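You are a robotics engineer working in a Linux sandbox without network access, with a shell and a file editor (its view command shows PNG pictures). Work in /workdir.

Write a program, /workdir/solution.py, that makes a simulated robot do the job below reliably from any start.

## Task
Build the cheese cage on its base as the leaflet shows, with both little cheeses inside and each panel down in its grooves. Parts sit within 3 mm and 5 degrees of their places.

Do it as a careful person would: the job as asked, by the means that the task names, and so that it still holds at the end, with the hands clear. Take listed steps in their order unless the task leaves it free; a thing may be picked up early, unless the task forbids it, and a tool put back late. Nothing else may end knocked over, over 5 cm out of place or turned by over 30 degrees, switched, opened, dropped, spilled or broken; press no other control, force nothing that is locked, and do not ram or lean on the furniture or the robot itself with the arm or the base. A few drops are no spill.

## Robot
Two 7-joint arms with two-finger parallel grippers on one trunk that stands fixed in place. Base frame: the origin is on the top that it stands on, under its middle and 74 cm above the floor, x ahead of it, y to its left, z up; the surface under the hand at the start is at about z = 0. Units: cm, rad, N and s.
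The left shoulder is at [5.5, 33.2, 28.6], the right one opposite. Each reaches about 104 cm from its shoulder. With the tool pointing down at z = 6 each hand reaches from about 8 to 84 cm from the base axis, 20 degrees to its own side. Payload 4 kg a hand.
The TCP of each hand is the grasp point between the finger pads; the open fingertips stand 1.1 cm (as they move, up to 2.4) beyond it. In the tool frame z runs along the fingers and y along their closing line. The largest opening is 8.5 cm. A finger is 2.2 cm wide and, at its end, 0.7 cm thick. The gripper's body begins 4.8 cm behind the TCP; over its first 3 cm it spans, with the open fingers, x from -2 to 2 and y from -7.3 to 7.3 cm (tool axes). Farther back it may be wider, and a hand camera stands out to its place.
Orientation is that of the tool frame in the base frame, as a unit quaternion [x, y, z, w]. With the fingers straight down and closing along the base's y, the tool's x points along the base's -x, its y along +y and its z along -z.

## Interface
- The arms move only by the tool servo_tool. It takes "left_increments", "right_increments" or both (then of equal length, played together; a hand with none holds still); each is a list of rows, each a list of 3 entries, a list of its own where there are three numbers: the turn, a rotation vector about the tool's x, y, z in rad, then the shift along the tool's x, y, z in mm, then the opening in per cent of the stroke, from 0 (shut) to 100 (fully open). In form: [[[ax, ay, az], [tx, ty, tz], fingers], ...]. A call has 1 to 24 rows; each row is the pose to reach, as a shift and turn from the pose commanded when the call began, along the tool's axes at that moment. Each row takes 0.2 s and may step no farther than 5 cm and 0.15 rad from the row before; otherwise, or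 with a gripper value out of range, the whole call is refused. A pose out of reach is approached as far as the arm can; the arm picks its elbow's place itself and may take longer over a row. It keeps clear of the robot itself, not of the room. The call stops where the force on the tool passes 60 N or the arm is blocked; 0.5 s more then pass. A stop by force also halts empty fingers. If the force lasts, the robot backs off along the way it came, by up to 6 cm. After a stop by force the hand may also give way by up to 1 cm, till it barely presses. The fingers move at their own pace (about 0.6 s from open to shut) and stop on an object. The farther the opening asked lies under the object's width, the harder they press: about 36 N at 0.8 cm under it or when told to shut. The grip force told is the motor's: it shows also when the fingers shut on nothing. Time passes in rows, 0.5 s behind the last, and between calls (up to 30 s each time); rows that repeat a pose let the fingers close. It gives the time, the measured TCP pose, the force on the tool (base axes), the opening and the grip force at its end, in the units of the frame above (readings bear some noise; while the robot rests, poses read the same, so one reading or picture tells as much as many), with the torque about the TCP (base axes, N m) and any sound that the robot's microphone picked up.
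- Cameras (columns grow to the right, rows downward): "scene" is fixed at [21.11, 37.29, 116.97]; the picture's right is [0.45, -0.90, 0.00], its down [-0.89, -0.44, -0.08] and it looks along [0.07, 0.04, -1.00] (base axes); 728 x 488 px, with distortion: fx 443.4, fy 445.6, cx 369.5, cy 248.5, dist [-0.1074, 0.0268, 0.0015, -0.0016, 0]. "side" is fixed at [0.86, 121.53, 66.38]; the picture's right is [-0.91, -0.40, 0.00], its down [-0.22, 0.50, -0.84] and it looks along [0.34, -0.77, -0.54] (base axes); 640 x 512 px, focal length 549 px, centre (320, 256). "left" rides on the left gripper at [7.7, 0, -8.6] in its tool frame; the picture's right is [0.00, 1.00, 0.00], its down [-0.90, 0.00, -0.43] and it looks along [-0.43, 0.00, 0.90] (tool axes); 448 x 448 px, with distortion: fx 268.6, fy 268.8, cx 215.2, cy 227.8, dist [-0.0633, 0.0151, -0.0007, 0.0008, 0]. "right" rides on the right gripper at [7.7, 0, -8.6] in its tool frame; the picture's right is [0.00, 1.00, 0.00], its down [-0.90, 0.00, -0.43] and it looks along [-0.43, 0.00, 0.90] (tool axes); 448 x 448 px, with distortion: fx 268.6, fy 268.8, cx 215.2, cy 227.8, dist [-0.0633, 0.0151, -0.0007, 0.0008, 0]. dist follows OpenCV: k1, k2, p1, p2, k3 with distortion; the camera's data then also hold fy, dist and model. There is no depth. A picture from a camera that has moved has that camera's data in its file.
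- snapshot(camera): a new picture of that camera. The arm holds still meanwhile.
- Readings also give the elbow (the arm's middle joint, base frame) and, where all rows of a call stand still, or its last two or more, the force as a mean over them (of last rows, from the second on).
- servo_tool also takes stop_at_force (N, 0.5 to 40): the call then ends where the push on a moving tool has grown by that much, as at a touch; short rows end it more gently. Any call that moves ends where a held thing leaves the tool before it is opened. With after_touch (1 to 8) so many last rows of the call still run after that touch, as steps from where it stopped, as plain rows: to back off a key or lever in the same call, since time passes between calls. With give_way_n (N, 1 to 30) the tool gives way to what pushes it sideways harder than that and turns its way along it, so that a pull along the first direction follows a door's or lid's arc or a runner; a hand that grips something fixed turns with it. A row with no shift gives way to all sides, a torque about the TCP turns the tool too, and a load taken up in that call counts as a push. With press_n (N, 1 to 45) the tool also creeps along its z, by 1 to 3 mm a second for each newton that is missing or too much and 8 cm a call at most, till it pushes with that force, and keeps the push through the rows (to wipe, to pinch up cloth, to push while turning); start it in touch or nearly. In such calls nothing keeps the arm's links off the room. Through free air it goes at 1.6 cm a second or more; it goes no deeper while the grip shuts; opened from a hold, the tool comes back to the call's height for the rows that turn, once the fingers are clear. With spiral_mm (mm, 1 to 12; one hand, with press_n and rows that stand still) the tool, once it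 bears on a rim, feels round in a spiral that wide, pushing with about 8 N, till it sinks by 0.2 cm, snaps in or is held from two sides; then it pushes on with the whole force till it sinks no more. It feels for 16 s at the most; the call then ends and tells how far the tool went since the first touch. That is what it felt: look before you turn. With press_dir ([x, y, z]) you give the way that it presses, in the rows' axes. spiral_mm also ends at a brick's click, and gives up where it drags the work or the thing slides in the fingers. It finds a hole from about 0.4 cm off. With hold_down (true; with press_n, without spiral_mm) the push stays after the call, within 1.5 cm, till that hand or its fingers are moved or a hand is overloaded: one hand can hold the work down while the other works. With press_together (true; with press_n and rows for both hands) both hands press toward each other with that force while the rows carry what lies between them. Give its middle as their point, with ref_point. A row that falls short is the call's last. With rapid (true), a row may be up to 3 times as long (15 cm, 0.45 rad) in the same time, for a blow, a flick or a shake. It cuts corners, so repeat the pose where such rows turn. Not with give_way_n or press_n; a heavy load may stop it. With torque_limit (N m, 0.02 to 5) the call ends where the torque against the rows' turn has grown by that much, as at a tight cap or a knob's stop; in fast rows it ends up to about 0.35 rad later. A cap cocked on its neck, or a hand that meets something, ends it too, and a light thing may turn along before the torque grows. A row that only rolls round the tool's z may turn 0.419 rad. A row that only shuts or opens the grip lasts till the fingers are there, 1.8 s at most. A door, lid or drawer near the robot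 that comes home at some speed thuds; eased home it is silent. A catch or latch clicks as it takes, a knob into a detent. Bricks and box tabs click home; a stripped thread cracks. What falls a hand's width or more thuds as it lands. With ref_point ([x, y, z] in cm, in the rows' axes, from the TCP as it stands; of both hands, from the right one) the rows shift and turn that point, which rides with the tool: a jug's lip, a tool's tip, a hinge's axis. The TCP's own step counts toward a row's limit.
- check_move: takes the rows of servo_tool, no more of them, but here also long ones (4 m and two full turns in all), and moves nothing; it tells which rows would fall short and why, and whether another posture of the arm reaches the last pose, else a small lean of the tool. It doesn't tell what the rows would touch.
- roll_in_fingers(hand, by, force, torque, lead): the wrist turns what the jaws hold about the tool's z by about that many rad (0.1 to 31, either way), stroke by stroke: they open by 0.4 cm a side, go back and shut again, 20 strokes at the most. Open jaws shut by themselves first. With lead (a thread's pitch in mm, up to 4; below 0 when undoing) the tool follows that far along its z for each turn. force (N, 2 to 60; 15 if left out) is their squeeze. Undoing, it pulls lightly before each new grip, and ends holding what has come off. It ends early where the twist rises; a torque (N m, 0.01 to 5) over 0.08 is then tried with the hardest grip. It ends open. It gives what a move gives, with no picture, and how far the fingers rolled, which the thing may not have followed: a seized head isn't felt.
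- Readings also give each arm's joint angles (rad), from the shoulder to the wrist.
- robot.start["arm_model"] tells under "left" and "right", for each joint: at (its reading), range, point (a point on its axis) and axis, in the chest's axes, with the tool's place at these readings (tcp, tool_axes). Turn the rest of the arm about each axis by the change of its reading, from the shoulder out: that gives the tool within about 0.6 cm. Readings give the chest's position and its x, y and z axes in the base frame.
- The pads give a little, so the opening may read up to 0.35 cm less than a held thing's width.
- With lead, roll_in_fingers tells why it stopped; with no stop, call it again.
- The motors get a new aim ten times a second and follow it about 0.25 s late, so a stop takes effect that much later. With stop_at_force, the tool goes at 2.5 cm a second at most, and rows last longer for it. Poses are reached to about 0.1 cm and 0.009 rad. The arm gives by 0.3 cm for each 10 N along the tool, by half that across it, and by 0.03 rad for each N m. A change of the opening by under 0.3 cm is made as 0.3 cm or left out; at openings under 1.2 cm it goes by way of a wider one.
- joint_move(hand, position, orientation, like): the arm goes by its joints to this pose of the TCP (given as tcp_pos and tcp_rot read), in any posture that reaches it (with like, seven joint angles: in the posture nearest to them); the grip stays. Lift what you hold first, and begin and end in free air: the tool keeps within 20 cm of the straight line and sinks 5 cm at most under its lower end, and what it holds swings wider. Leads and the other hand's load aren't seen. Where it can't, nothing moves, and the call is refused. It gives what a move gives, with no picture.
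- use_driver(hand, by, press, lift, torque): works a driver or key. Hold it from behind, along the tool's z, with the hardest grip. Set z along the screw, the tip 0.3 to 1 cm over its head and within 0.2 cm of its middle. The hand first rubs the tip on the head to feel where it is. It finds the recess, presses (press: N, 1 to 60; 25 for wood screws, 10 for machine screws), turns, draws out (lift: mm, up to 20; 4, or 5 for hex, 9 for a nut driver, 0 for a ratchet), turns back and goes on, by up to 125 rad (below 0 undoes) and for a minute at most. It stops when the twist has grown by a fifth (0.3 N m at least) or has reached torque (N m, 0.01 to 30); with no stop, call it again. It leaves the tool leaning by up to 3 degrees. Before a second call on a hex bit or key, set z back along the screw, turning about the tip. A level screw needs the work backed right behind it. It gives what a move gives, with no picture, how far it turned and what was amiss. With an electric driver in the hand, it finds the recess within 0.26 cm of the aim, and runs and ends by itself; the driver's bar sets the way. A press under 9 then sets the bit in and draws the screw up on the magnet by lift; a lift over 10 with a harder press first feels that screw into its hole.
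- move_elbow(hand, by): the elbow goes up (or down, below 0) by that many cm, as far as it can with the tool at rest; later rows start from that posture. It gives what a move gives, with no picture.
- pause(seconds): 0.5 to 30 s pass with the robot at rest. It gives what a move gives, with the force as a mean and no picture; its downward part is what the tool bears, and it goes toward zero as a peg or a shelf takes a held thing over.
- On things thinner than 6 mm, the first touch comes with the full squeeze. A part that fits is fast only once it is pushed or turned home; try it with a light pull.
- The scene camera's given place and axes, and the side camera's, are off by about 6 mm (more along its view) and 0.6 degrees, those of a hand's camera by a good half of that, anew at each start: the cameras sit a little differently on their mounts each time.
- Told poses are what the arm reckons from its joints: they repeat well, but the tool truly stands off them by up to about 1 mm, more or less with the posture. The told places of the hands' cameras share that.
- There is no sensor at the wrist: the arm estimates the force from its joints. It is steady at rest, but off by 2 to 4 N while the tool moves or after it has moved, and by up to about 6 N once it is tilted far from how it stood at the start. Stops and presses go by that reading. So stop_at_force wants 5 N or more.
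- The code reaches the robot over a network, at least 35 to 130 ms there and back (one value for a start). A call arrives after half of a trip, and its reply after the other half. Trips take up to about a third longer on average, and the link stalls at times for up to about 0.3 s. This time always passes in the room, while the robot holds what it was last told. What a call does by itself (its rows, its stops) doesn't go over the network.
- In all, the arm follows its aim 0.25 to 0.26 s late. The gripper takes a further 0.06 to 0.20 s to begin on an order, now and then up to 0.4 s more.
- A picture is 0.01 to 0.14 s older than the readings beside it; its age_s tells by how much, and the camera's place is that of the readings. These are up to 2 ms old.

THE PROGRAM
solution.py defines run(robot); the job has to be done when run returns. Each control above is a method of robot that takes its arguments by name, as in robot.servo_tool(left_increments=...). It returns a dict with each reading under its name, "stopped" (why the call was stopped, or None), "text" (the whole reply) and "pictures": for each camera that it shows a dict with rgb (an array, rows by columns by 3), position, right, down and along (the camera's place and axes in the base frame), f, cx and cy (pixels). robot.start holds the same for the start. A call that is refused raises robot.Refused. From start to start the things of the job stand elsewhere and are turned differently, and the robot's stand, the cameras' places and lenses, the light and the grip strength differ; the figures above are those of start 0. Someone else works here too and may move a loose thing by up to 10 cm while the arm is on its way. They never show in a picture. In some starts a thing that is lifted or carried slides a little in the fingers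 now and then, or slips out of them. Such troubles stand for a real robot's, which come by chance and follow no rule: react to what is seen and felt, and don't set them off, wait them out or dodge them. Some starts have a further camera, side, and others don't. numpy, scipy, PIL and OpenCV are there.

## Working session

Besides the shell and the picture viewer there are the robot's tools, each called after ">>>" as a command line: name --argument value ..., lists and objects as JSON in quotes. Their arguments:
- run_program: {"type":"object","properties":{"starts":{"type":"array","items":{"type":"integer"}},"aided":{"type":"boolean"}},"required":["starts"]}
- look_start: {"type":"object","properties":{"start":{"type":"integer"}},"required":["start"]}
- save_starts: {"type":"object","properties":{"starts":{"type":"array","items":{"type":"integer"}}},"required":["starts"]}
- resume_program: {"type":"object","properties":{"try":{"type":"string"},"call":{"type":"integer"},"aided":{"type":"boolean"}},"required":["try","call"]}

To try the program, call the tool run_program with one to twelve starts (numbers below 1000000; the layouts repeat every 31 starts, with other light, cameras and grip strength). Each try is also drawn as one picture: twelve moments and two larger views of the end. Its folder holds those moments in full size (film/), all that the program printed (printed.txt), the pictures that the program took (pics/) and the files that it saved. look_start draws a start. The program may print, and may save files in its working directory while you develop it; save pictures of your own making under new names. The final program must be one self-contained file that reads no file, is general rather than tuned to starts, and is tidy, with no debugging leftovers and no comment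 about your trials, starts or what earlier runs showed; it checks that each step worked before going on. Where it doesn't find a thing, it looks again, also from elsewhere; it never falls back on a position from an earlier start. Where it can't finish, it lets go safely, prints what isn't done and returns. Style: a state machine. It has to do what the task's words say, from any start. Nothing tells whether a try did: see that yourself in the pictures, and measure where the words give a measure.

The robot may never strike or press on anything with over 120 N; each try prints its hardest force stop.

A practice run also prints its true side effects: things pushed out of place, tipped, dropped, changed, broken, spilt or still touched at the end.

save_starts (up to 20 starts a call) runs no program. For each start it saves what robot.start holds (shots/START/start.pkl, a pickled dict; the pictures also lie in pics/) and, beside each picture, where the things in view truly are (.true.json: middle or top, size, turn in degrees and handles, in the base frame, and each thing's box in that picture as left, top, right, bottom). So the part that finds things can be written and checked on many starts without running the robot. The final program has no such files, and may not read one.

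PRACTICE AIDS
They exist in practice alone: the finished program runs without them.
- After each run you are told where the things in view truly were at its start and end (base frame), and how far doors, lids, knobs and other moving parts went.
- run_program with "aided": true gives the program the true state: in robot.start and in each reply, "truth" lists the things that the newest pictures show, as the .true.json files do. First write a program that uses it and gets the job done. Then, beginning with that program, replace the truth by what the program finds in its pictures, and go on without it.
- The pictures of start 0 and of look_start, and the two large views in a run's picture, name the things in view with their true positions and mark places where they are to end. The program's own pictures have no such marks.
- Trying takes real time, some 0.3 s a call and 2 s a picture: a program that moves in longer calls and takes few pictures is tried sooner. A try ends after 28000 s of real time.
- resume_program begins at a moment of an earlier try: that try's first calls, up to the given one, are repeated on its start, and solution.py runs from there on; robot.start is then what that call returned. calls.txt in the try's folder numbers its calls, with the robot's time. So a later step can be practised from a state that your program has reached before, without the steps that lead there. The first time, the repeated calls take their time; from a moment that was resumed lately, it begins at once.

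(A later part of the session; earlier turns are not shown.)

```bash
cd /workdir/w; sed -n 1,420p src/70_job.py
```

```text
# ----------------------------------------------------------------------------- the job

CARRY_HEIGHT = 15.5
STAND_OFF = 9.0
HOVER = 2.8
SEATED = (0.1, 0.1, 0.03, 0.004, 0.004, 0.03)
PATIENCE = 8
NUDGES = [(0, 0), (0, 0), (0.15, 0), (-0.15, 0), (0, 0.15), (0, -0.15)]
# Where the hands look from: the arm's turn outward and the wrist's bend; the second set is for a second look.
OUTLOOKS = [[(1.25, 1.55), (0.8, 1.0), (0.2, 1.6), (0.0, 1.0), (-0.8, 1.55), (-0.65, 0.9)],
            [(1.6, 1.25), (0.7, 1.4), (0.4, 1.15), (-0.3, 1.3), (-0.3, 0.8), (-1.1, 1.3)]]


class Kind:
    """How one kind of part is held and where it goes.

    width: what the jaws shut on; spare: how much wider they open; depth: how far below the part's top they reach;
    yaws, lean: the tool's turns about the part's axis, and its most about the closing line;
    asides: how far off the part's axis the pads may hold it; turns: the part's own turns that look alike;
    flips: whether it looks alike upside down; engage: how far it sinks into its place;
    ups: which of its axes may point up when it is laid down for another grip.
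    """

    def __init__(self, name, shape, places, engage, width, spare, depth, yaws, lean, turns,
                 asides=(), flips=False, ups=()):
        self.name, self.shape, self.places, self.engage = name, shape, places, engage
        self.width, self.spare, self.depth, self.turns = width, spare, depth, turn(Z, np.array(turns))
        body = shape.solids[0].middle
        self.ends = shift(body) @ turn(X, HALVES[:1 + (shape is not ROOF)]) @ shift(-body)
        self.flips = self.ends[:1 + flips]
        rests = [turn(Z, yaw) @ lie @ shift(-shape.middle) for up in ups for yaw in (0, math.pi / 4)
                 for lie in SQUARE_TURNS if lie[2, :3] @ up > 0.5]
        self.rests = [raised(rest, -move(rest, shape.corners)[:, 2].min()) for rest in rests]
        leans = 0.15 * np.arange(-round(lean / 0.15), round(lean / 0.15) + 1)
        yaw, lean, aside = (grid.ravel() for grid in np.meshgrid(yaws, leans, (0, *asides)))
        across, inset = 0.5 * np.sin(lean), min(0.6 * depth, 1.8) * np.cos(lean)
        lowest = inset * np.cos(lean) + (1.1 - np.abs(across)) * np.abs(np.sin(lean))
        height = shape.corners[:, 2].max() - depth + lowest
        # In the part's frame: the middles of the pads' hold with z down, and the tool's poses.
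        self.pivots = turn(Z, yaw) @ shift(np.c_[aside, 0 * aside, height]) @ POINT_DOWN
        self.grips = self.pivots @ turn(Y, lean) @ shift(np.c_[across, 0 * lean, inset - tip_reach(width)])
        self.grip_costs = 2 * lean ** 2 + 0.3 * np.abs(aside) + 1.5 * (aside != 0)

    def seats(self, place):
        return self.places[place] @ self.turns


def panel_kind(name, shape, places, asides):
    return Kind(name, shape, places, engage=POST_TOP, width=0.6, spare=1.5, depth=2.6,
                yaws=HALVES, lean=1.05, turns=HALVES, asides=asides, flips=True)


# In the leaflet's order.
KINDS = [
    Kind("draining block", BLOCK, [shift(0, 0, BASE_TOP)], engage=0.5, width=5.85, spare=2.0, depth=1.2,
         yaws=HALVES, lean=0.75, turns=HALVES, ups=(Z, X, -X)),
    Kind("cheese", CHEESE, [shift(x, 0, BASE_TOP + DISH_FLOOR) for x in (DISH_X, -DISH_X)], engage=0.8,
         width=4.8, spare=2.2, depth=1.45, yaws=ALL_ROUND, lean=1.2, turns=ALL_ROUND, flips=True, ups=(Z, -Z)),
    Kind("post", POST, [standing(a * SOCKET[0], b * SOCKET[1], yaw, BASE_TOP)
                        for (a, b), yaw in zip(((-1, -1), (1, -1), (1, 1), (-1, 1)), QUARTERS)], engage=TENON,
         width=2.6, spare=1.5, depth=3.7, yaws=QUARTERS, lean=1.35, turns=[0], asides=(0.9, -0.9),
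         ups=(X, Y, -X, -Y)),
    panel_kind("long panel", LONG_PANEL, [shift(0, y, BASE_TOP) for y in (SOCKET[1], -SOCKET[1])], (2, -2, 4, -4)),
    panel_kind("short panel", SHORT_PANEL, [standing(x, 0, math.pi / 2, BASE_TOP) for x in (SOCKET[0], -SOCKET[0])],
               (2, -2)),
    Kind("roof", ROOF, [shift(0, 0, BASE_TOP + POST_TOP - ROOF_RIM)], engage=ROOF_RIM, width=2.6, spare=2.5, depth=2.0,
         yaws=ALL_ROUND, lean=0.6, turns=HALVES, ups=(Z,)),
]


def kind_of(thing):
    return next((kind for kind in KINDS if kind.shape is thing.shape), None)


@dataclasses.dataclass
class Plan:
    """Which hand takes which part (which way up, in which grip, from which carrier and pose on it) to which place.

    With no place, the seat is a pose on the table where the part is laid down for another grip.
    """
    cost: float
    hand: Hand
    kind: Kind
    part: Thing
    origin: tuple
    grip: np.ndarray
    pivot: np.ndarray
    place: int
    seat: np.ndarray


def pick_run(shape, pose, grips):
    """The tool's poses for taking a part: standing off, gripping, lifted."""
    at = pose @ grips
    lift = CARRY_HEIGHT - move(pose, shape.corners)[:, 2].min()
    return np.stack([at @ shift(-STAND_OFF * Z), at, raised(at, max(lift, 3))], -3)


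def place_run(kind, seats, grips):
    """The tool's poses for putting a part on a seat (given in the base frame): lifted, down."""
    at = seats @ grips
    return np.stack([raised(at, CARRY_HEIGHT - seats[..., 2, 3] - kind.shape.corners[:, 2].min()), at], -3)


class Job:
    """The state machine. Each state is a method that does a step, checks it and returns the next state."""

    def __init__(self, robot):
        self.room = Room(robot)
        self.lost = kit()
        self.base = next(group[0] for group in self.lost if group[0].shape is BASE)
        self.filled = {}
        self.plan = self.hand = self.gauged_by = self.watcher = None
        self.calibrated, self.fallen, self.inspected = set(), {}, {}
        self.views, self.overviews, self.first_views, self.setbacks, self.false_leads = [], [], [], [], []
        self.troubles = self.misses = 0

    def run(self):
        state = self.survey
        while state:
            log(f"[{state.__name__}]", self.plan.kind.name if self.plan else "")
            try:
                state = state()
            except Trouble as trouble:
                print(f"{state.__name__}: {trouble}")
                self.troubles += 1
                state = self.recover if self.troubles <= PATIENCE + 3 else self.report

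    # -- helpers

    @property
    def things(self):
        return self.room.things

    def lose(self, thing):
        """Forgets where the thing is, and so all that it carries."""
        group = group_of(thing, self.things)
        self.room.things = [other for other in self.things if other not in group]
        thing.hand_to(None)
        thing.pivot = np.eye(4)
        self.lost.append(group)
        self.inspected.pop(thing, None)
        if thing is self.base:
            self.gauged_by = None

    def doubtful(self):
        """A fallen part that has been found but not looked at from near by, or None."""
        return next((part for part in self.fallen if part in self.things and part not in self.inspected), None)

    def outward(self, hand, azimuth, bend=None, roll=0.0):
        angles = tucked(azimuth * np.sign(hand.chain.shoulder[1]) * hand.chain.signs[0], roll)
        angles[5] = bend or angles[5]
        return angles

    def park(self, hand):
        goal = self.outward(hand, 1.75, roll=np.clip(hand.angles[6], -2.5, 2.5))
        if np.abs(goal - hand.angles).max() > 0.4:
            hand.travel(goal)

    def rise(self, hand, height):
        if hand.pose[2, 3] < height:
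            hand.slide(raised(hand.aim, height - hand.aim[2, 3]))

    def look_round(self, outlooks):
        """Takes pictures of the whole table from high up, with one hand after the other."""
        for hand in sorted(self.room.hands, key=lambda hand: hand is not self.hand):
            self.park(hand)
        self.overviews.append(self.room.overview())
        for hand in self.room.hands:
            for azimuth, bend in outlooks:
                hand.travel(self.outward(hand, azimuth, bend))
                self.views.append(hand.look())
                if hand.load:
                    self.views[-1].blockers.append(Thing("load", hand.load.shape, hand.load.pose))
            self.overviews.append(self.room.overview())
            self.park(hand)
        for hand in set(self.room.hands) - self.calibrated:
            share = find_seat([view for view in self.views if view.mount is hand.mount])
            log("  seat", hand.side, share)
            if share > 0.6:
                self.calibrated.add(hand)
        for mount in [hand.mount for hand in self.room.hands] + [self.room.scene_mount]:
            mount.learn_hue([view for view in self.views + self.overviews if view.mount is mount])
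        return Chart(self.views, self.overviews)

    def seat(self, kind, place, part, seat):
        """Notes that the part sits in that place."""
        part.carrier, part.local, part.pivot = self.base, seat, np.eye(4)
        self.filled[kind, place] = part
        self.fallen.pop(part, None)

    def near_views(self, hand, part, count):
        """Pictures of a part from that many sides, with that hand; none if it can't get there."""
        self.park(self.room.other(hand))
        self.hand, views, size = hand, [], 1.5 * (part.shape.radius - CHEESE.radius)
        for _ in range(count):
            poses = facing(hand, part.middle, ALL_ROUND, np.arange(-1.2, 0.7, 0.2), np.add((17, 22, 28), size))
            eyes = (poses @ hand.mount.local)[:, :3, 3]
            sights = unit(eyes - part.middle)
            costs = 4 * (sights[:, 2] - 0.8) ** 2 + 0.06 * length(eyes - part.middle)
            for view in views:
                costs += 3 * count * np.maximum(sights @ unit(view.eye - part.middle) - 0.6, 0)
            posture = self.room.viewpoint(hand, [part], poses, costs)
            if posture is None:
                return []
            hand.travel(posture)
            views.append(hand.look())
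        return views

    def find_fallen(self, part, last_look):
        """Seeks a part all round where it was lost. If little shows at the last look, it may be under that spot."""
        if part.local is None or not (kind_of(part) and self.first_views):
            return False
        part.local = self.fallen.setdefault(part, part.local)
        leads = self.false_leads[len(self.false_leads) // 3 * 3:]
        views = [view for view in self.views + self.overviews if view.match(self.first_views)]
        centred, merits = Clues(views, part, self.things, self.first_views).hunt(32, leads)
        log("  hunt", merits[:3], centred[0][:3, 3])
        under = part.middle.clip((-FAR, -FAR, 0), (FAR, FAR, 6))
        if merits[0] > 0.6 or any(length(lead - under) < 3 for lead in leads):
            part.local = centred[0] @ shift(-part.shape.middle)
        elif last_look:
            part.local = shift(under - part.middle) @ part.local
        else:
            return False
        return True

    def view_of(self, hand, subjects, target, yaws, distances, pitches=np.arange(-0.3, 0.5, 0.15)):
        """Goes where the hand's camera shows the subjects well and takes a picture; None if it can't."""
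        posture = self.room.viewpoint(hand, subjects, facing(hand, target, yaws, pitches, distances))
        if posture is None:
            return None
        hand.travel(posture)
        return hand.look()

    def rate(self, hand, runs, kind, opening, ignore, touching=np.inf):
        """The costs of going through each run of poses, the second of which is at the work, and the postures."""
        _, first, index = np.unique(runs.round(3).reshape(len(runs), -1) + 0.0, axis=0,
                                    return_index=True, return_inverse=True)
        runs = runs[first]
        costs = [self.room.crowding(runs[:, 0], hand_balls(OPEN) + (0, 0, 0, 0.8), ignore)]
        for end, share, width in itertools.product({0, runs.shape[1] - 1} - {1}, (0, 0.2, 0.45, 0.7), (kind.width, opening)):
            poses = runs[:, 1] + share * (runs[:, end] - runs[:, 1])
            costs.append(self.room.crowding(poses, hand_balls(width) + (0, 0, 0, 0.7 * share), ignore))
        cost = np.minimum(np.max(costs, axis=0), touching)
        angles, clear = np.zeros(runs.shape[:2] + (7,)), np.isfinite(cost)
        if clear.any():
            angles[clear], strain = self.room.postures(hand, runs[clear], aside=True)
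            cost[clear] += strain
        return cost[index.ravel()], angles[index.ravel()]

    def free_places(self, kind):
        return [place for place in range(len(kind.places)) if (kind, place) not in self.filled]

    def plans(self, kind, parts, ignore):
        """The best way for each hand to put each of the parts in each of the free places."""
        grips = kind.grips
        for hand in self.room.hands:
            puts = {}
            for place in self.free_places(kind):
                runs = place_run(kind, self.base.pose @ kind.seats(place)[:, None], grips[None]).reshape(-1, 2, 4, 4)
                put, angles = self.rate(hand, runs, kind, kind.width + 1, ignore)
                puts[place] = put.reshape(-1, len(grips)), angles[:, 0].reshape(-1, len(grips), 7)
            for part, flip in itertools.product(parts, kind.flips):
                runs = pick_run(kind.shape, part.pose @ flip, grips)
                take, angles = self.rate(hand, runs, kind, kind.width + kind.spare, [part])
                take += kind.grip_costs + 0.06 * np.abs(angles[:, 0] - hand.angles).max(-1)
                take += 0.7 * (hand is not self.hand) - 0.5 * (self.inspected.get(part) is hand)
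                take += self.distrust(hand, part, grips)
                for place, (put, put_angles) in puts.items():
                    cost = take + put + 0.1 * np.abs(put_angles - angles[:, 2]).max(-1)
                    s, g = np.unravel_index(cost.argmin(), cost.shape)
                    if np.isfinite(cost[s, g]):
                        yield Plan(cost[s, g], hand, kind, part, (part.carrier, part.local @ flip),
                                   grips[g], kind.pivots[g], place, kind.seats(place)[s])

    def detour(self, kind, part):
        """A plan to lay a part down so that it can be taken to its place, as it can't from where it lies; or None."""
        rests = [shift(spot) @ rest for spot in self.room.free_spots(self.base.middle) for rest in kind.rests]
        ways = {}
        for hand, end in itertools.product(self.room.hands, kind.ends) if rests else ():
            grips = end @ kind.grips
            take, _ = self.rate(hand, pick_run(kind.shape, part.pose, grips), kind, kind.width + kind.spare, [part])
            take += self.distrust(hand, part, grips) + 0.2 * kind.grip_costs
            for g in [g for g in np.argsort(take)[:12:2] if np.isfinite(take[g])]:
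                put, _ = self.rate(hand, place_run(kind, np.array(rests), grips[g]), kind, kind.width + 1, [part])
                for k in np.flatnonzero(np.isfinite(put)):
                    plan = Plan(take[g] + put[k], hand, kind, part, (part.carrier, part.local),
                                grips[g], end @ kind.pivots[g], None, rests[k])
                    ways[k] = min(ways.get(k, plan), plan, key=lambda plan: plan.cost)
        laid = {Thing(part.name, part.shape, plan.seat): plan
                for plan in sorted(ways.values(), key=lambda plan: plan.cost)[:24]}
        onward = min(self.plans(kind, laid, [part]), key=lambda plan: plan.cost + laid[plan.part].cost, default=None)
        return onward and laid[onward.part]

    def distrust(self, hand, part, grips):
        """An extra cost for grips like those that have failed since a part was last put in place."""
        return sum(3 * (np.einsum("kij,ij->k", grips[:, :3, :3], failed.grip[:3, :3]) > 2.85)
                   for failed in self.setbacks if failed.hand is hand and failed.part is part)

    def reach(self, run):
        """Goes to the first pose of a run, in a posture that suits all of it."""
        angles, cost = self.room.postures(self.hand, run[None], self.hand.width)
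        if not np.isfinite(cost[0]):
            raise Trouble(f"the {self.hand.side} hand can't reach there")
        self.hand.travel(angles[0, 0])
        self.hand.slide(run[0])

    def settle(self, goal, point):
        """Corrects the aim until a point that rides with the tool truly is where the goal has it."""
        for _ in range(4):
            miss = move(goal, point) - move(self.hand.pose, point)
            if length(miss[:2]) < 0.04:
                break
            self.hand.follow([shift(0.8 * miss) @ self.hand.aim])

    def holds(self):
        """Whether the fingers stand as far apart as the part is wide."""
        return -min(0.65, self.plan.kind.width / 2) < self.hand.width - self.plan.kind.width < 0.35

    def keep_hold(self):
        if not self.holds():
            raise Trouble(f"the {self.plan.kind.name} has left the fingers")

    def sight_part(self, reach, swing, favour):
        """Measures the part to be taken, and its holder. Tells how far it is from where it was thought to be."""
        part, view = self.plan.part, self.hand.look()
        before, holder = part.pose, part.carrier or part
        share, count = follow_up(view, holder, self.things, reach, swing)
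        log("  sight", (share, count))
        if count > 10 and share < 0.45:
            self.lose(holder)
            raise Trouble(f"the {holder.name} is not where it was")
        if part.carrier:
            if part.shape is POST:
                poses, play = part.local @ turn(Z, QUARTERS), (0.1, 0.1, 0, 0, 0, 0.02)
            else:
                poses, play = part.local @ turn(X, np.array([0, 0.06, -0.06])), (0.2, 0.05, 0, 0.02, 0, 0.02)
            share, count = fit_best([view], part, self.things, poses, play, favour)
            log("  part", (share, count))
            if count > 25 and share < 0.42:
                self.lose(part)
                raise Trouble(f"a {part.name} is not in its holder")
        log("  at", where(part), "off", apart(part.shape, before, part.pose))
        return apart(part.shape, before, part.pose)

    def sight_load(self, view):
        """Measures the part in the fingers. Tells how far it has slid there."""
        part = self.plan.part
        self.keep_hold()
        before = part.local
        share = measure_held(view, part, self.things)
        log("  held", self.hand.width, share, unscrew(inverse(inverse(self.plan.grip) @ part.pivot) @ part.local @ part.pivot)[[0, 2, 4, 5]],
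            "slid", apart(part.shape, before, part.local))
        return apart(part.shape, before, part.local)

    def watch(self):
        """Measures from the other hand how the part hangs over the base. Tells how far that is from the belief."""
        if self.watcher is None:
            return 0
        part, base, view = self.plan.part, self.base, self.watcher.look()
        self.keep_hold()
        before, seated = part.local, base.local
        pairs = [(view, thing) for thing in group_of(base, self.things)]
        seen = agreement(fit([(base, (0.2, 0.2, 0.2, 0.003, 0.003, 0.003))], pairs, self.things))
        log("  watch base", seen, unscrew(inverse(seated) @ base.local)[:3])
        view.carried, base.local = seated @ inverse(base.local) @ view.carried, seated
        search(view, [part], self.things, spread_out(x=(0.9, 0.3), z=(2.1, 0.3), turn_y=(0.6, 0.025)))
        share, count = agreement(fit([(part, (0.3, 0.03, 0.3, 0.002, 0.1, 0.002))], [(view, part)], self.things))
        moved = unscrew(inverse(before @ part.pivot) @ part.local @ part.pivot) * (share > 0.55 and count > 15)
        part.local = before @ part.pivot @ screw(moved * (1, 0, 1, 0, 1, 0)) @ inverse(part.pivot)
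        log("  watch", (share, count), moved[[0, 1, 2, 4]], apart(part.shape, before, part.local))
        return apart(part.shape, before, part.local)

    def dismiss_watcher(self):
        watcher, self.watcher = self.watcher, None
        if watcher:
            self.park(watcher)

    def goal(self, height):
        """The tool's pose that holds the part that high over its seat; a little aside after misses."""
        nudge = NUDGES[self.misses % len(NUDGES)]
        return raised(self.base.pose @ shift(*nudge, 0) @ self.plan.seat, height) @ inverse(self.plan.part.local)

    def lower(self, height, step):
        """Goes straight down to that height over the seat. Tells whether nothing was in the way."""
        drop = self.hand.aim[2, 3] - self.goal(height)[2, 3]
        return self.hand.slide(raised(self.hand.aim, -drop), step, stop_at_force=7)

    def let_go(self):
        """Opens the fingers and takes them up and away from the part."""
        hand, kind = self.hand, self.plan.kind
        hand.set_fingers(kind.width + 1)
        hand.slide(raised(hand.aim, kind.depth + 1), step=1)
        hand.opening = OPEN
        hand.slide(raised(hand.aim, 5))

    # -- states

    def survey(self):
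        """Finds what is lost, checks that the rest is still in its place, and notes the clutter."""
        if self.hand is None:
            for hand in self.room.hands:
                self.rise(hand, 42)
        self.views, self.overviews = [], []
        for outlooks in OUTLOOKS:
            chart = self.look_round(outlooks)
            for thing in [thing for thing in self.things if thing.carrier is None]:
                was = thing.local
                share = chart.match(thing, was, self.things)
                log("  still", thing.name, share, length(thing.local[:3, 3] - was[:3, 3]))
                if share < 0.55:
                    self.lose(thing)
                elif length(thing.local[:3, 3] - was[:3, 3]) < 1:
                    thing.local = was
            for group in sorted(self.lost, key=lambda group: FINDING_ORDER.index(group[0].shape)):
                if chart.find(group, self.things) or self.find_fallen(group[0], outlooks is OUTLOOKS[-1]):
                    self.lost.remove(group)
                    self.things.extend(group)
```

```bash
cd /workdir/w; sed -n 420,720p src/70_job.py
```

```text
                    self.things.extend(group)
            self.room.note_clutter(chart)
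            if not self.lost:
                break
        self.first_views = self.first_views or self.views + self.overviews
        self.views, self.overviews = [], []
        if self.base not in self.things:
            raise Trouble("the base is not to be seen")
        return self.carry if self.hand and self.hand.load else self.choose

    def choose(self):
        """Plans the next step of the leaflet: fallen parts first, and none that another place needs more."""
        if self.doubtful():
            return self.inspect
        kind = next((kind for kind in KINDS if self.free_places(kind)), None)
        if kind is None:
            return self.finish
        parts = [part for part in self.things if part.shape is kind.shape and part not in self.filled.values()]
        plans = sorted(self.plans(kind, parts, parts), key=lambda plan: plan.cost)
        costs = np.full((len(parts), len(kind.places)), 100.0)
        for plan in plans[::-1]:
            costs[parts.index(plan.part), plan.place] = plan.cost

        def urgency(plan):
            rest = np.delete(np.delete(costs, parts.index(plan.part), 0), plan.place, 1)
            return 20 * (plan.part in self.fallen) - 2 * plan.cost - rest[linear_sum_assignment(rest)].sum()

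        stuck = [part for part, row in zip(parts, costs) if row.min() == 100 and (part in self.fallen or not plans)]
        plan = next(filter(None, (self.detour(kind, part) for part in stuck)), max(plans, key=urgency, default=None))
        if plan is None:
            raise Trouble(f"there is no way to put a {kind.name} in place")
        plan.part.place(plan.origin[1])
        log("  plan", plan.hand.side, kind.name, where(plan.part), "cost", plan.cost, "lean", math.pi - tilt_of(plan.grip), "aside", length(plan.pivot[:2, 3]), "DETOUR" * (plan.place is None))
        self.plan, self.hand, self.misses = plan, plan.hand, 0
        self.park(self.room.other(plan.hand))
        if self.gauged_by is not plan.hand and plan.place is not None:
            return self.gauge
        if kind.shape is CHEESE and self.inspected.get(plan.part) is not plan.hand:
            return self.inspect
        return self.approach

    def gauge(self):
        """Measures the base with the working hand, and checks the parts on it that are new or may have moved."""
        base, hand = self.base, self.hand
        unsure = {place: part for place, part in self.filled.items() if part not in self.inspected and not hand.load}
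        view = self.view_of(hand, [base, *unsure.values()][:2], base.middle + 3 * Z, ALL_ROUND, (24, 28, 32))
        if view is None:
            raise Trouble("the base can't be seen from near by")
        base_share, count = follow_up(view, base, self.things, 1.2, 0.06)
        log("  gauged", (base_share, count))
        if count < 40 and hand.load:
            return self.put_back
        for place, part in unsure.items():
            seat = part.local
            turns = turn(Z, QUARTERS[:4 if part.shape is POST else 1])
            share, count = fit_best([view], part, self.things, seat @ turns, SEATED, favour=4)
            log("  seated", part.name, (share, count))
            if count > 20 and (share < 0.5 or apart(part.shape, seat, part.local) > 1):
                del self.filled[place]
                part.hand_to(None)
                self.fallen[part], self.gauged_by = part.local, None
                return self.inspect
            self.inspected[part] = hand
        if base_share < 0.6:
            self.lose(base)
            raise Trouble("the base is not where it was")
        self.gauged_by = hand
        return self.carry if hand.load else self.choose

    def inspect(self):
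        """Finds from several sides how a cheese or a fallen part lies; the latter may also sit in a place."""
        doubtful, base = self.doubtful(), self.base
        part = doubtful or self.plan.part
        kind = kind_of(part)
        hands = sorted(self.room.hands, key=lambda hand: abs(length(hand.chain.shoulder - part.middle) - 50))
        tries = (self.near_views(hand, part, 3 if doubtful else 2) for hand in (hands if doubtful else [self.hand]))
        views = next(filter(None, tries), None)
        if views is None:
            raise Trouble(f"the {part.name} can't be seen from near by")
        if length(part.middle - base.middle) < 15:
            pairs = list(itertools.product(views, group_of(base, self.things)))
            fit([(base, (0.1, 0.1, 0, 0, 0, 0.01))], pairs, self.things)
            self.gauged_by = None
        likely, lead = [base.pose @ kind.places[place] for place in self.free_places(kind)], part.middle
        if self.plan.part is part:
            carrier, local = self.plan.origin
            likely.append(carrier.pose @ local if carrier else local)
        if not (kind.shape is CHEESE and lie_of_cheese(views, part, self.things) > 0.6
                or lie_of_part(views, part, self.things, likely)):
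            self.false_leads.append(lead)
            self.lose(part)
            raise Trouble(f"the {part.name} is not where it was")
        log("  lies", where(part))
        self.inspected[part], self.false_leads = self.hand, []
        if part in self.fallen:
            self.fallen[part] = part.local
        middle = shift(kind.shape.middle)
        for place in self.free_places(kind):
            for seat, flip in itertools.product(kind.seats(place), kind.flips):
                off = unscrew(inverse(base.pose @ seat @ middle) @ part.pose @ flip @ middle)
                if length(off[:3]) < 0.35 and length(off[3:]) < 0.2:
                    self.seat(kind, place, part, seat)
        return self.choose

    def approach(self):
        """Stands off the part and measures it."""
        self.hand.opening = OPEN
        self.reach(pick_run(self.plan.kind.shape, self.plan.part.pose, self.plan.grip))
        return self.choose if self.sight_part(1.5, 0.1, 1) > 1.0 else self.grasp

    def grasp(self):
        plan, hand, part, kind = self.plan, self.hand, self.plan.part, self.plan.kind
        at = part.pose @ plan.grip
        hand.set_fingers(min(kind.width + kind.spare, OPEN))
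        if not (hand.slide(at @ shift(0, 0, -kind.depth - 1.5), step=2) and hand.slide(at, step=0.5, stop_at_force=10)):
            raise Trouble(f"the fingers met something at the {kind.name}: {hand.stopped}")
        self.settle(at, np.zeros(3))
        if self.sight_part(0.6, 0.04, 6) > 0.5:
            hand.slide(at @ shift(0, 0, -kind.depth - 1.5), step=1)
            return self.choose
        hand.set_fingers(0)
        log("  shut", hand.width, hand.force, hand.stopped)
        if not self.holds():
            raise Trouble(f"the fingers missed the {kind.name}")
        plan.origin = (None, plan.seat) if plan.place is None else (part.carrier, part.local)
        off = unscrew(inverse(plan.pivot) @ plan.grip @ inverse(hand.pose) @ part.pose @ plan.pivot)
        part.carrier, part.pivot = hand, plan.pivot
        part.local = inverse(plan.grip) @ plan.pivot @ screw(off * (1, 0, 1, 0, 1, 0)) @ inverse(plan.pivot)
        return self.lift

    def lift(self):
        hand, part = self.hand, self.plan.part
        height = CARRY_HEIGHT - move(part.pose, part.shape.corners)[:, 2].min()
        if hand.slide(raised(hand.aim, 2.5), step=0.6):
            hand.slide(raised(hand.aim, max(height - 2.5, 0)), step=2.5)
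        log("  lifted", hand.width, hand.force, hand.stopped)
        self.sight_load(hand.look())
        return self.carry

    def carry(self):
        """Takes the part over a free place; over another than planned if that suits better as it is held now."""
        plan, hand, kind = self.plan, self.hand, self.plan.kind
        if plan.place is None:
            return self.put_back
        options = [(place, seat) for place in self.free_places(kind) for seat in kind.seats(place)]
        runs = place_run(kind, self.base.pose @ np.array([seat for _, seat in options]), inverse(plan.part.local))
        costs, _ = self.rate(hand, runs, kind, kind.width + 1, [], touching=8)
        costs -= [4 * np.allclose(seat, plan.seat) for _, seat in options]
        if not np.isfinite(costs.min()):
            return self.put_back
        plan.place, plan.seat = options[costs.argmin()]
        self.reach(runs[costs.argmin()])
        self.keep_hold()
        return self.align

    def align(self):
        """Just over the place, measures the part in the fingers and the base under it."""
        plan, hand, part, kind, base = self.plan, self.hand, self.plan.part, self.plan.kind, self.base
        for _ in range(3):
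            hand.slide(self.goal(kind.engage + HOVER), step=1.5)
            view, before = hand.look(), base.local
            if self.watcher is None:
                self.sight_load(view)
            pairs = [(view, thing) for thing in group_of(base, self.things)]
            share, count = agreement(fit([(base, (0.1, 0.1, 0, 0, 0, 0.01))], pairs, self.things, (4, 3, 2)))
            if count > 40 and share < 0.65:
                base.local = before
                share, count = follow_up(view, base, self.things, 1.5, 0.1)
            log("  base", (share, count), unscrew(inverse(before) @ base.local)[[0, 1, 5]])
            if count > 40 and share < 0.45:
                self.lose(base)
                raise Trouble("the base is not where it was")
            if count <= 40:
                self.gauged_by = None
            if apart(BASE, before, base.local) > 2:
                self.dismiss_watcher()
                self.rise(hand, self.goal(CARRY_HEIGHT)[2, 3] - plan.seat[2, 3])
                return self.gauge
            if apart(kind.shape, self.goal(kind.engage + HOVER) @ part.local, part.pose) < 0.7:
                break
        hard_to_see = kind.engage > 2 or (self.misses and kind.shape is POST)
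        return self.witness if hard_to_see and self.watcher is None else self.engage

    def witness(self):
        """The other hand goes where it sees from the side how a tall part hangs over its place."""
        part, other = self.plan.part, self.room.other(self.hand)
        poses = facing(other, part.middle - 3 * Z, ALL_ROUND, np.arange(-1.0, 0.7, 0.2), (28, 36, 46, 58))
        sights = (poses @ other.mount.local)[:, :3, 3] - part.middle
        costs = 0.05 * length(sights) + 5 * (1 - np.abs(unit(sights) @ self.hand.pose[:3, 1]))
        posture = self.room.viewpoint(other, [part], poses, costs)
        if posture is not None:
            self.watcher = other
            other.travel(posture)
        return self.engage

    def engage(self):
        """Sets the part's foot just over its place, and a panel's corners into the grooves."""
        hand, part, kind = self.hand, self.plan.part, self.plan.kind
        self.watch()
        for _ in range(3):
            if not hand.slide(self.goal(kind.engage + 0.5), step=0.6, stop_at_force=7):
                return self.back_off
            self.settle(self.goal(kind.engage + 0.5), move(part.local, kind.shape.corners[:, 2].min() * Z))
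            if self.watch() < 0.1:
                break
        if kind.engage > 2:
            if not self.lower(kind.engage - 1, 0.12):
                return self.back_off
            if (self.watch() if self.watcher else self.sight_load(hand.look())) > 0.4:
                return self.back_off
        self.dismiss_watcher()
        return self.insert

    def insert(self):
        """Lowers the part gently until it rests. Fingers that rest on the block may leave a flat part higher."""
        kind = self.plan.kind
        if kind.engage < 2 or self.lower(0.4, 0.5):
            self.lower(-0.6, 0.11)
        log("  down", self.hand.pose[:3, 3] - self.goal(0)[:3, 3], self.hand.force, bool(self.hand.stopped), self.hand.width)
        self.keep_hold()
        allowed = 0.75 if kind.engage < 1 and self.misses else 0.3
        return self.release if self.hand.pose[2, 3] - self.goal(0)[2, 3] < allowed else self.back_off

    def back_off(self):
        """Takes up again a part that did not go down."""
        hand, kind = self.hand, self.plan.kind
        self.keep_hold()
        log("  missed at", hand.pose[2, 3] - self.goal(0)[2, 3])
        hand.slide(raised(hand.aim, self.goal(kind.engage + HOVER)[2, 3] - hand.aim[2, 3]), step=1)
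        self.misses += 1
        if self.misses > len(NUDGES) + 1:
            return self.put_back
        return self.align if self.gauged_by or self.watcher or self.misses < 2 else self.gauge

    def release(self):
        plan = self.plan
        self.seat(plan.kind, plan.place, plan.part, plan.seat)
        self.inspected.pop(plan.part, None)
        self.let_go()
        self.troubles, self.setbacks = 0, []
        return self.gauge

    def put_back(self):
        """Sets the part down where it came from or where a detour has it, to be taken anew or left there."""
        plan, hand, part = self.plan, self.hand, self.plan.part
        self.dismiss_watcher()
        carrier, local = plan.origin
        down = (carrier.pose @ local if carrier else local) @ inverse(part.local)
        self.rise(hand, hand.pose[2, 3] + CARRY_HEIGHT - move(part.pose, part.shape.corners)[:, 2].min())
        self.reach(np.array([raised(down, hand.pose[2, 3] - down[2, 3]), down]))
        if hand.slide(raised(down, 3), step=1, stop_at_force=7):
            self.settle(raised(down, 3), part.local[:3, 3])
            hand.slide(raised(hand.aim, -3.5), step=0.15, stop_at_force=7)
        part.carrier, part.local, part.pivot = carrier, local, np.eye(4)
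        self.setbacks.append(plan)
        self.inspected.pop(part, None)
        self.troubles += 1
        if carrier is None:
            self.fallen[part] = local
        self.let_go()
        return self.choose if self.troubles <= PATIENCE else self.finish

    def recover(self):
        """Gets the hand clear after a trouble, and finds again what is lost."""
        hand = self.hand
        if self.plan:
            self.setbacks.append(self.plan)
        if hand and hand.load and not self.holds():
            log("DROPPED", hand.load.name)
            self.fallen[hand.load] = hand.load.pose
            self.lose(hand.load)
            self.inspected, self.gauged_by = {}, None
        if hand and hand.load:
            self.rise(hand, hand.pose[2, 3] + CARRY_HEIGHT - move(hand.load.pose, hand.load.shape.corners)[:, 2].min())
        elif hand:
            hand.set_fingers(min(hand.width + 1, OPEN))
            hand.slide(hand.aim @ shift(0, 0, -4), step=1)
            self.rise(hand, 18)
            hand.set_fingers(OPEN)
        self.dismiss_watcher()
        if self.troubles > PATIENCE:
            return self.put_back if hand and hand.load else self.finish
        return self.survey if self.lost else self.carry if hand and hand.load else self.choose

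    def finish(self):
        for hand in sorted(self.room.hands, key=lambda hand: hand is not self.hand):
            self.park(hand)
        return self.report

    def report(self):
        missing = [kind.name for kind in KINDS for _ in self.free_places(kind)]
        print(f"Not in place: {', '.join(missing)}." if missing else "The cheese cage is built.")


def run(robot):
    Job(robot).run()
```

```bash
cd /workdir/w; cat src/60_hand.py; cat src/20_shapes.py
```

```text
# ----------------------------------------------------------------------------- moving


class Trouble(Exception):
    """A step did not go as planned."""


def listed(vector):
    return [float(value) for value in vector]


class Hand:
    """One arm with its gripper and camera."""

    def __init__(self, robot, side, room):
        self.robot, self.side, self.room = robot, side, room
        self.chain = Chain(robot.start["arm_model"][side], robot.start["chest position"])
        self.read(robot.start)
        self.aim, self.opening = self.pose, self.width
        self.lens = robot.start["pictures"][side]
        self.mount = Mount(inverse(self.pose) @ told_pose(self.lens))

    @property
    def load(self):
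        return next((thing for thing in self.room.things if thing.carrier is self), None)

    def read(self, reply):
        self.pose = shift(reply[f"{self.side}_tcp_pos"])
        self.pose[:3, :3] = Rotation.from_quat(reply[f"{self.side}_tcp_rot"]).as_matrix()
        self.angles = np.array(reply[f"{self.side}_joint angles"])
        self.width = float(np.clip(reply[f"{self.side}_width"], 0, OPEN))
        self.force = np.array(reply[f"{self.side}_contact_force"])
        self.stopped = reply["stopped"]

    def gripper(self, pose):
        return Thing("gripper", hand_shape(round(self.width, 1)), pose)

    def look(self):
        picture = self.robot.snapshot(camera=self.side)["pictures"][self.side]
        robot = np.vstack([self.room.robot_balls(self), self.chain.column])
        return View(picture, self.pose, self.mount, [self.gripper(self.pose), Balls(robot)])

    def balls(self):
        """Balls that cover the arm and the gripper as they stand."""
        *links, tool = self.chain.balls(self.angles)
        return np.vstack(links + [carry_balls(tool, hand_balls(self.width))])

    def follow(self, poses, **options):
        """Moves the tool through the poses, one row each. Tells whether it got to the end."""
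        fingers = 100 * self.opening / OPEN
        for first in range(0, len(poses), 24):
            batch = poses[first:first + 24]
            steps = [unscrew(inverse(self.aim) @ pose) for pose in batch]
            rows = [[listed(step[3:]), listed(10 * step[:3]), fingers] for step in steps]
            self.read(self.robot.servo_tool(**{f"{self.side}_increments": rows}, **options))
            off = unscrew(inverse(self.pose) @ batch[-1])
            if self.stopped or length(off[:3]) > 0.8 or length(off[3:]) > 0.06:
                self.aim = self.pose
                return False
            self.aim = batch[-1]
        return True

    def line(self, goal, step=3.0):
        """Poses along the straight way to the goal."""
        motion = unscrew(inverse(self.aim) @ goal)
        count = max(1, math.ceil(length(motion[:3]) / step), math.ceil(length(motion[3:]) / 0.1))
        return [self.aim @ screw(motion * (k + 1) / count) for k in range(count)]

    def slide(self, goal, step=3.0, **options):
        return self.follow(self.line(goal, step), **options)

    def set_fingers(self, opening):
        self.opening = opening
        self.follow([self.aim, self.aim])

    def swing(self, angles, halvings=3):
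        """Goes to a posture by the joints; in shorter legs if the robot refuses."""
        goal = self.chain.forward(angles)[2]
        try:
            self.read(self.robot.joint_move(
                hand=self.side, position=listed(goal[:3, 3]),
                orientation=listed(Rotation.from_matrix(goal[:3, :3]).as_quat()), like=listed(angles)))
        except self.robot.Refused as refusal:
            if not halvings:
                raise Trouble(f"the {self.side} arm can't get there: {refusal}") from None
            self.swing((self.angles + angles) / 2, halvings - 1)
            self.swing(angles, halvings - 1)
        self.aim = self.pose if self.stopped else goal
        if self.stopped:
            raise Trouble(f"the {self.side} arm {self.stopped}")

    def travel(self, angles):
        """Goes to a posture along a way that is clear."""
        postures, _ = self.room.route(self, angles)
        if not postures:
            raise Trouble(f"the {self.side} arm has no clear way")
        for posture in postures:
            self.swing(posture)


class Room:
    """All that is known to stand about, and the planning of moves that keep clear of it."""

    def __init__(self, robot):
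        self.robot, self.things, self.scene_mount = robot, [], Mount(told_pose(robot.start["pictures"]["scene"]))
        self.hands = [Hand(robot, side, self) for side in ("left", "right")]
        self.clutter = Relief(np.zeros(FIELD.shape[:2]))
        self.unseen = Relief(np.full(FIELD.shape[:2], TALLEST))

    def overview(self):
        picture = self.robot.snapshot(camera="scene")["pictures"]["scene"]
        robot = np.vstack([MAST] + [np.vstack([hand.chain.column, hand.balls()]) for hand in self.hands])
        return View(picture, np.eye(4), self.scene_mount, [Balls(robot)])

    def note_clutter(self, chart):
        """Takes from the chart what stands on the table besides the known things, and where the table ends."""
        known = covered(self.things, 2.5) | (np.min([length(FIELD - foot[:2]) for foot in self.feet()], axis=0) < 9)
        self.clutter = Relief(chart.heights(chart.table & ~known))
        self.unseen = Relief(TALLEST * ~(chart.table | known))

    def free_spots(self, near, count=3):
        """Spots on the table with room round them, not far from that point."""
        spots = field_at(1)[::4, ::4].reshape(-1, 3)
        balls = np.c_[spots, np.zeros(len(spots))]
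        room = [self.clutter.gaps(balls), self.unseen.gaps(balls)] + [thing.distance(spots) for thing in self.things]
        room += [length(spots - foot) - 14 for foot in self.feet()]
        merits = np.min(room, axis=0).clip(0, 13) - 0.06 * length(spots - near)
        for _ in range(count):
            best = merits.argmax()
            if np.min(room, axis=0)[best] > 7:
                yield spots[best] * (1, 1, 0)
            merits[length(spots - spots[best]) < 18] = -np.inf

    def feet(self):
        return [np.zeros(3)] + [hand.chain.shoulder * (1, 1, 0) for hand in self.hands]

    def gaps(self, balls, ignore=()):
        """Each ball's distance from the table and from the things that no hand holds."""
        gaps = np.minimum(balls[..., 2] - balls[..., 3], 5.0)
        for thing in self.things:
            if thing.carrier in self.hands or thing in ignore:
                continue
            near = length(balls[..., :3] - thing.middle) - balls[..., 3] < thing.shape.radius + 3
            near &= balls[..., 2] - balls[..., 3] < move(thing.pose, thing.shape.corners)[:, 2].max() + 3
            if near.any():
                gaps[near] = np.minimum(gaps[near], thing.distance(balls[near][:, :3]) - balls[near][:, 3])
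        return gaps

    def robot_balls(self, hand, aside=False):
        """The mast and the other arm; only its column if that arm may be moved aside."""
        other = self.other(hand)
        return np.vstack([MAST, other.chain.column] + ([] if aside else [other.balls()]))

    def other(self, hand):
        return self.hands[hand is self.hands[0]]

    def arm_gaps(self, hand, angles, tool_balls, aside=False):
        """The least gaps that postures leave: to the robot (and, for the links, to the things),
        to the clutter, and to what lies beyond the table."""
        upper, fore, wrist, tool = hand.chain.balls(angles)
        tool_balls = carry_balls(tool, tool_balls)
        links = np.concatenate([upper, fore, wrist], -2)
        far_end, all_balls = np.concatenate([wrist, tool_balls], -2), np.concatenate([links, tool_balls], -2)
        known = np.min([self.gaps(links).min(-1), ball_gap(far_end, hand.chain.column), ball_gap(tool_balls, upper),
                        ball_gap(all_balls, self.robot_balls(hand, aside))], axis=0)
        return np.stack([known, self.clutter.gaps(all_balls).min(-1), self.unseen.gaps(all_balls).min(-1)], -1)

    def crowding(self, poses, balls, ignore=()):
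        """The cost of the tool's nearness to things, for each of the poses; inf where it would touch."""
        gaps = self.gaps(carry_balls(poses, balls), ignore)
        cost = (np.maximum(np.minimum(0.6 + 0.6 * balls[:, 3], 2.5) - gaps, 0) ** 2).sum(-1)
        return np.where((gaps > 0.25 * balls[:, 3] - 0.12).all(-1), 0.3 * cost, np.inf)

    def postures(self, hand, runs, width=OPEN, aside=False):
        """The best postures for runs of poses that are gone through in one go, and their costs."""
        angles = np.swapaxes(hand.chain.solve(runs), 1, 2)
        cost = hand.chain.strain(angles).max(-1)
        cost[np.abs(np.diff(angles, axis=2)).max((2, 3), initial=0) > 1.2] = np.inf
        balls = hand_balls(width)
        balls = balls[balls[:, 3] > 1]
        order = np.argsort(cost, axis=1)
        rows = np.arange(len(runs))
        best, best_cost = order[:, 0].copy(), np.full(len(runs), np.inf)
        for twist in order.T:
            todo = rows[cost[rows, twist] < best_cost]
            for part in np.array_split(todo, 1 + len(todo) // 200) if len(todo) else ():
                gaps = self.arm_gaps(hand, angles[part, twist[part]], balls, aside).min(1)
                nearness = np.maximum((3.5, 2.5, 0) - gaps, 0) ** (2, 2, 1) @ (0.4, 0.25, 0.08)
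                total = np.where(gaps[:, 0] > 1, cost[part, twist[part]] + nearness, np.inf)
                better = total < best_cost[part]
                best[part[better]], best_cost[part[better]] = twist[part[better]], total[better]
        return angles[rows, best], best_cost

    def tool_balls(self, hand):
        balls, load = hand_balls(hand.width), hand.load
        return balls if load is None else np.vstack([balls, carry_balls(load.local, load_balls(load.shape))])

    def route(self, hand, goal):
        """Postures between which the joints can move straight, raised only as far as is needed, and their cost."""
        start, balls = hand.angles, self.tool_balls(hand)

        def gaps(angles):
            least = self.arm_gaps(hand, angles, balls)
            least[:, 0] = np.minimum(least[:, 0], self.gaps(carry_balls(hand.chain.forward(angles)[2], balls)).min(-1))
            return least

        def raised(share, lift):
            angles = start + share * (goal - start)
            return angles + lift * (tucked(angles[0], angles[6]) - angles)

        def between(a, b):
            return np.linspace(a, b, 3 + int(np.abs(b - a).max() / 0.06))

        ends = gaps(np.array([start, goal]))
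        ways = [[]] + [[raised(share, lift) for share in shares] for lift in (0.12, 0.25, 0.4, 0.6, 0.8, 1)
                       for shares in ((0.5,), (0.2,), (0.8,), (0,), (1,), (0.15, 0.85), (0, 1))]
        best, best_cost = [], np.inf
        for way in ways:
            stops = [start] + way + [goal]
            path = np.vstack([between(a, b) for a, b in zip(stops, stops[1:])])
            from_ends = np.abs(path[:, None] - [start, goal]).max(-1)
            wanted, left = np.minimum(2.2, (ends - 0.3 + 3 * from_ends[..., None]).min(1)), gaps(path)
            cost = np.maximum(wanted - left, 0).max(0) @ (2, 1, 0.3)
            if (left[:, 0] >= np.minimum(wanted[:, 0], 0.7)).all() and cost < best_cost - 0.1:
                best, best_cost = stops, cost
                if cost < 0.1:
                    break
        return [leg for a, b in zip(best, best[1:]) for leg in self.legs(hand, a, b)], best_cost

    def legs(self, hand, start, goal):
        """Halves a joint move until the tool stays near the straight line and hardly sinks."""
        places = hand.chain.forward(np.linspace(start, goal, 11))[2][:, :3, 3]
        stray = length(places - np.linspace(places[0], places[-1], 11)).max()
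        if stray < 12 and places[:, 2].min() > min(places[0, 2], places[-1, 2]) - 3:
            return [goal]
        middle = (start + goal) / 2
        return self.legs(hand, start, middle) + self.legs(hand, middle, goal)

    def viewpoint(self, hand, subjects, poses, costs=0.0):
        """The posture, for one of the poses, that shows the subjects well and is easy to get to; or None."""
        angles, cost = self.postures(hand, poses[:, None], hand.width)
        angles, eyes = angles[:, 0], (poses @ hand.mount.local)[:, :3, 3]
        cost = cost + costs + self.crowding(poses, self.tool_balls(hand) + (0, 0, 0, 1.2))
        cost += 0.25 * np.abs(angles - hand.angles).max(-1)
        cost += 1.2 * np.maximum(-self.clutter.gaps(rod_balls(eyes, subjects[-1].middle, 3, 16)[:, :13]).min(-1), 0)
        points = np.vstack([move(thing.pose, thing.shape.points) for thing in subjects])
        points = points[points[:, 2] > 0.2]
        points = points[::1 + len(points) // 150]
        resting = [thing for thing in self.things if thing.carrier not in self.hands]
        best, best_cost = None, np.inf
        for k in np.argsort(cost)[:80]:
            if cost[k] >= best_cost:
                break
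            blockers = [hand.gripper(poses[k]), Balls(self.robot_balls(hand))]
            if hand.load:
                blockers.append(Thing("load", hand.load.shape, poses[k] @ hand.load.local))
            sight = Sight(hand.lens, poses[k], hand.mount, blockers)
            in_front = np.all([thing.hit(sight.eye, points, -0.02) > 0.9995 for thing in subjects], axis=0)
            total = cost[k] + 8 * (1 - sight.shows(points[in_front], resting, border=12).mean())
            if total < best_cost:
                total += self.route(hand, angles[k])[1]
            if total < best_cost:
                best, best_cost = angles[k], total
        log("  viewpoint", best_cost)
        return best


def tucked(azimuth, roll):
    """The posture with the upper arm upright and the tool held high, pointing down."""
    return np.array([azimuth, 0, 0, 1.45, 0, math.pi - 1.45, roll])


def facing(hand, target, yaws, pitches, distances):
    """Tool poses from which the hand's camera looks at the target, for all of the choices given."""
    yaw, pitch, distance = (grid.ravel() for grid in np.meshgrid(yaws, pitches, distances))
    camera = hand.mount.local
    aimed = camera[:3, 3] + np.outer(distance, unit(camera[:3, 2] - 0.16 * camera[:3, 1]))
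    return shift(target) @ turn(Z, yaw) @ POINT_DOWN @ turn(Y, pitch) @ shift(-aimed)


# ----------------------------------------------------------------------------- the kit
# Each part's frame lies in the middle of the face that it rests on, z up.

BASE_TOP = 2.6
SOCKET = (7.43, 5.43)
BLOCK_TOP = 1.8
DISH_X, DISH_FLOOR = 2.85, 1.25
CHEESE_RADIUS, CHEESE_TOP = 2.4, 2.1
POST_HALF, POST_TOP, TENON = 1.3, 10.0, 1.7
PANEL_TOP = 9.9
ROOF_RIM, KNOB_TOP = 1.0, 5.3


def box(half_x, half_y, low, high, x=0.0, y=0.0):
    return rectangle(half_x, half_y, low, x, y), rectangle(half_x, half_y, high, x, y)


def base_shape(hx=10, hy=8, top=2.58, sx=SOCKET[0], sy=SOCKET[1], mouth=0.9, low=0.0):
    plate = box(hx, hy, low, top)
    edges = prism_edges(*plate)
    for a, b in itertools.product((1, -1), repeat=2):
        edges += outline(rectangle(mouth, mouth, top, a * sx, b * sy))
    return Shape("wood", [Solid(*plate)], edges)


def block_shape(hx=5.86, hy=2.875, top=1.77, low=0.02, dish=2.665, dx=DISH_X):
    body = box(hx, hy, low, top)
    dishes = outline(circle(dish, top, dx)) + outline(circle(dish, top, -dx))
    return Shape("blue", [Solid(*body)], prism_edges(*body) + dishes)


def cheese_shape(radius=2.4, top=2.1, face=2.11, low=0.0, power=2.2):
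    rings = [circle(radius - (radius - face) * abs(level) ** power, low + (top - low) * (1 + level) / 2)
             for level in np.linspace(-1, 1, 7)]
    return Barrel("cream", [Solid(*rings)], outline(rings[0]) + outline(rings[-1]))


def post_shape(h=1.28, top=9.98, groove=0.38, floor=0.7, low=0.0):
    """The grooves face +x and +y."""
    plan = [(-h, -h), (h, -h), (h, -groove), (floor, -groove), (floor, groove), (h, groove), (h, h),
            (groove, h), (groove, floor), (-groove, floor), (-groove, h), (-h, h)]
    lower, upper = (np.c_[plan, np.full(len(plan), z)] for z in (low, top))
    body = box(h, h, low, top)
    sides = [(a, b) for a, b in zip(lower, upper) if np.abs(a[:2]).max() == h]
    tenon = box(0.8, 0.8, -TENON, 0)
    return Shape("wood", [Solid(*body), Solid(*tenon)],
                 outline(body[0]) + outline(upper) + sides + outline(tenon[0]) + list(zip(*tenon)))


def panel_shape(half, thick=0.3, taper=0.8, cut=0.15, thin=0.19, top=PANEL_TOP):
    """The panel is a little thinner and shorter towards its top and bottom."""
    body = box(half, thick, taper, top - taper)
    ends = box(half - cut, thin, 0, top)
    edges = outline(ends[0]) + outline(ends[1]) + outline(body[0])[1::2] + outline(body[1])[1::2]
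    for lower, upper in ((ends[0], body[0]), body, (body[1], ends[1])):
        edges += zip(lower, upper)
    return Shape("green", [Solid(*body, *ends)], edges)


def roof_shape(hx=9.7, hy=7.7, eaves=1.45, low=0.0, ridge=2.9):
    skirt = box(hx, hy, low, eaves)
    knob = circle(1.3, ridge, sides=12), circle(1.3, KNOB_TOP, sides=12)
    return Shape("green", [Solid(*skirt, rectangle(3.7, 1.7, ridge)), Solid(*knob)], prism_edges(*skirt))


def holder_shape(half_x, half_y, top):
    body = box(half_x, half_y, 0, top)
    return Shape("wood", [Solid(*body)], prism_edges(*body))


BASE, BLOCK, CHEESE, POST, ROOF = base_shape(), block_shape(), cheese_shape(), post_shape(), roof_shape()
LONG_PANEL, SHORT_PANEL = panel_shape(6.7), panel_shape(4.7)
POST_HOLDER, PANEL_HOLDER = holder_shape(11.5, 3.5, 2.38), holder_shape(7.99, 8.49, 2.18)
```

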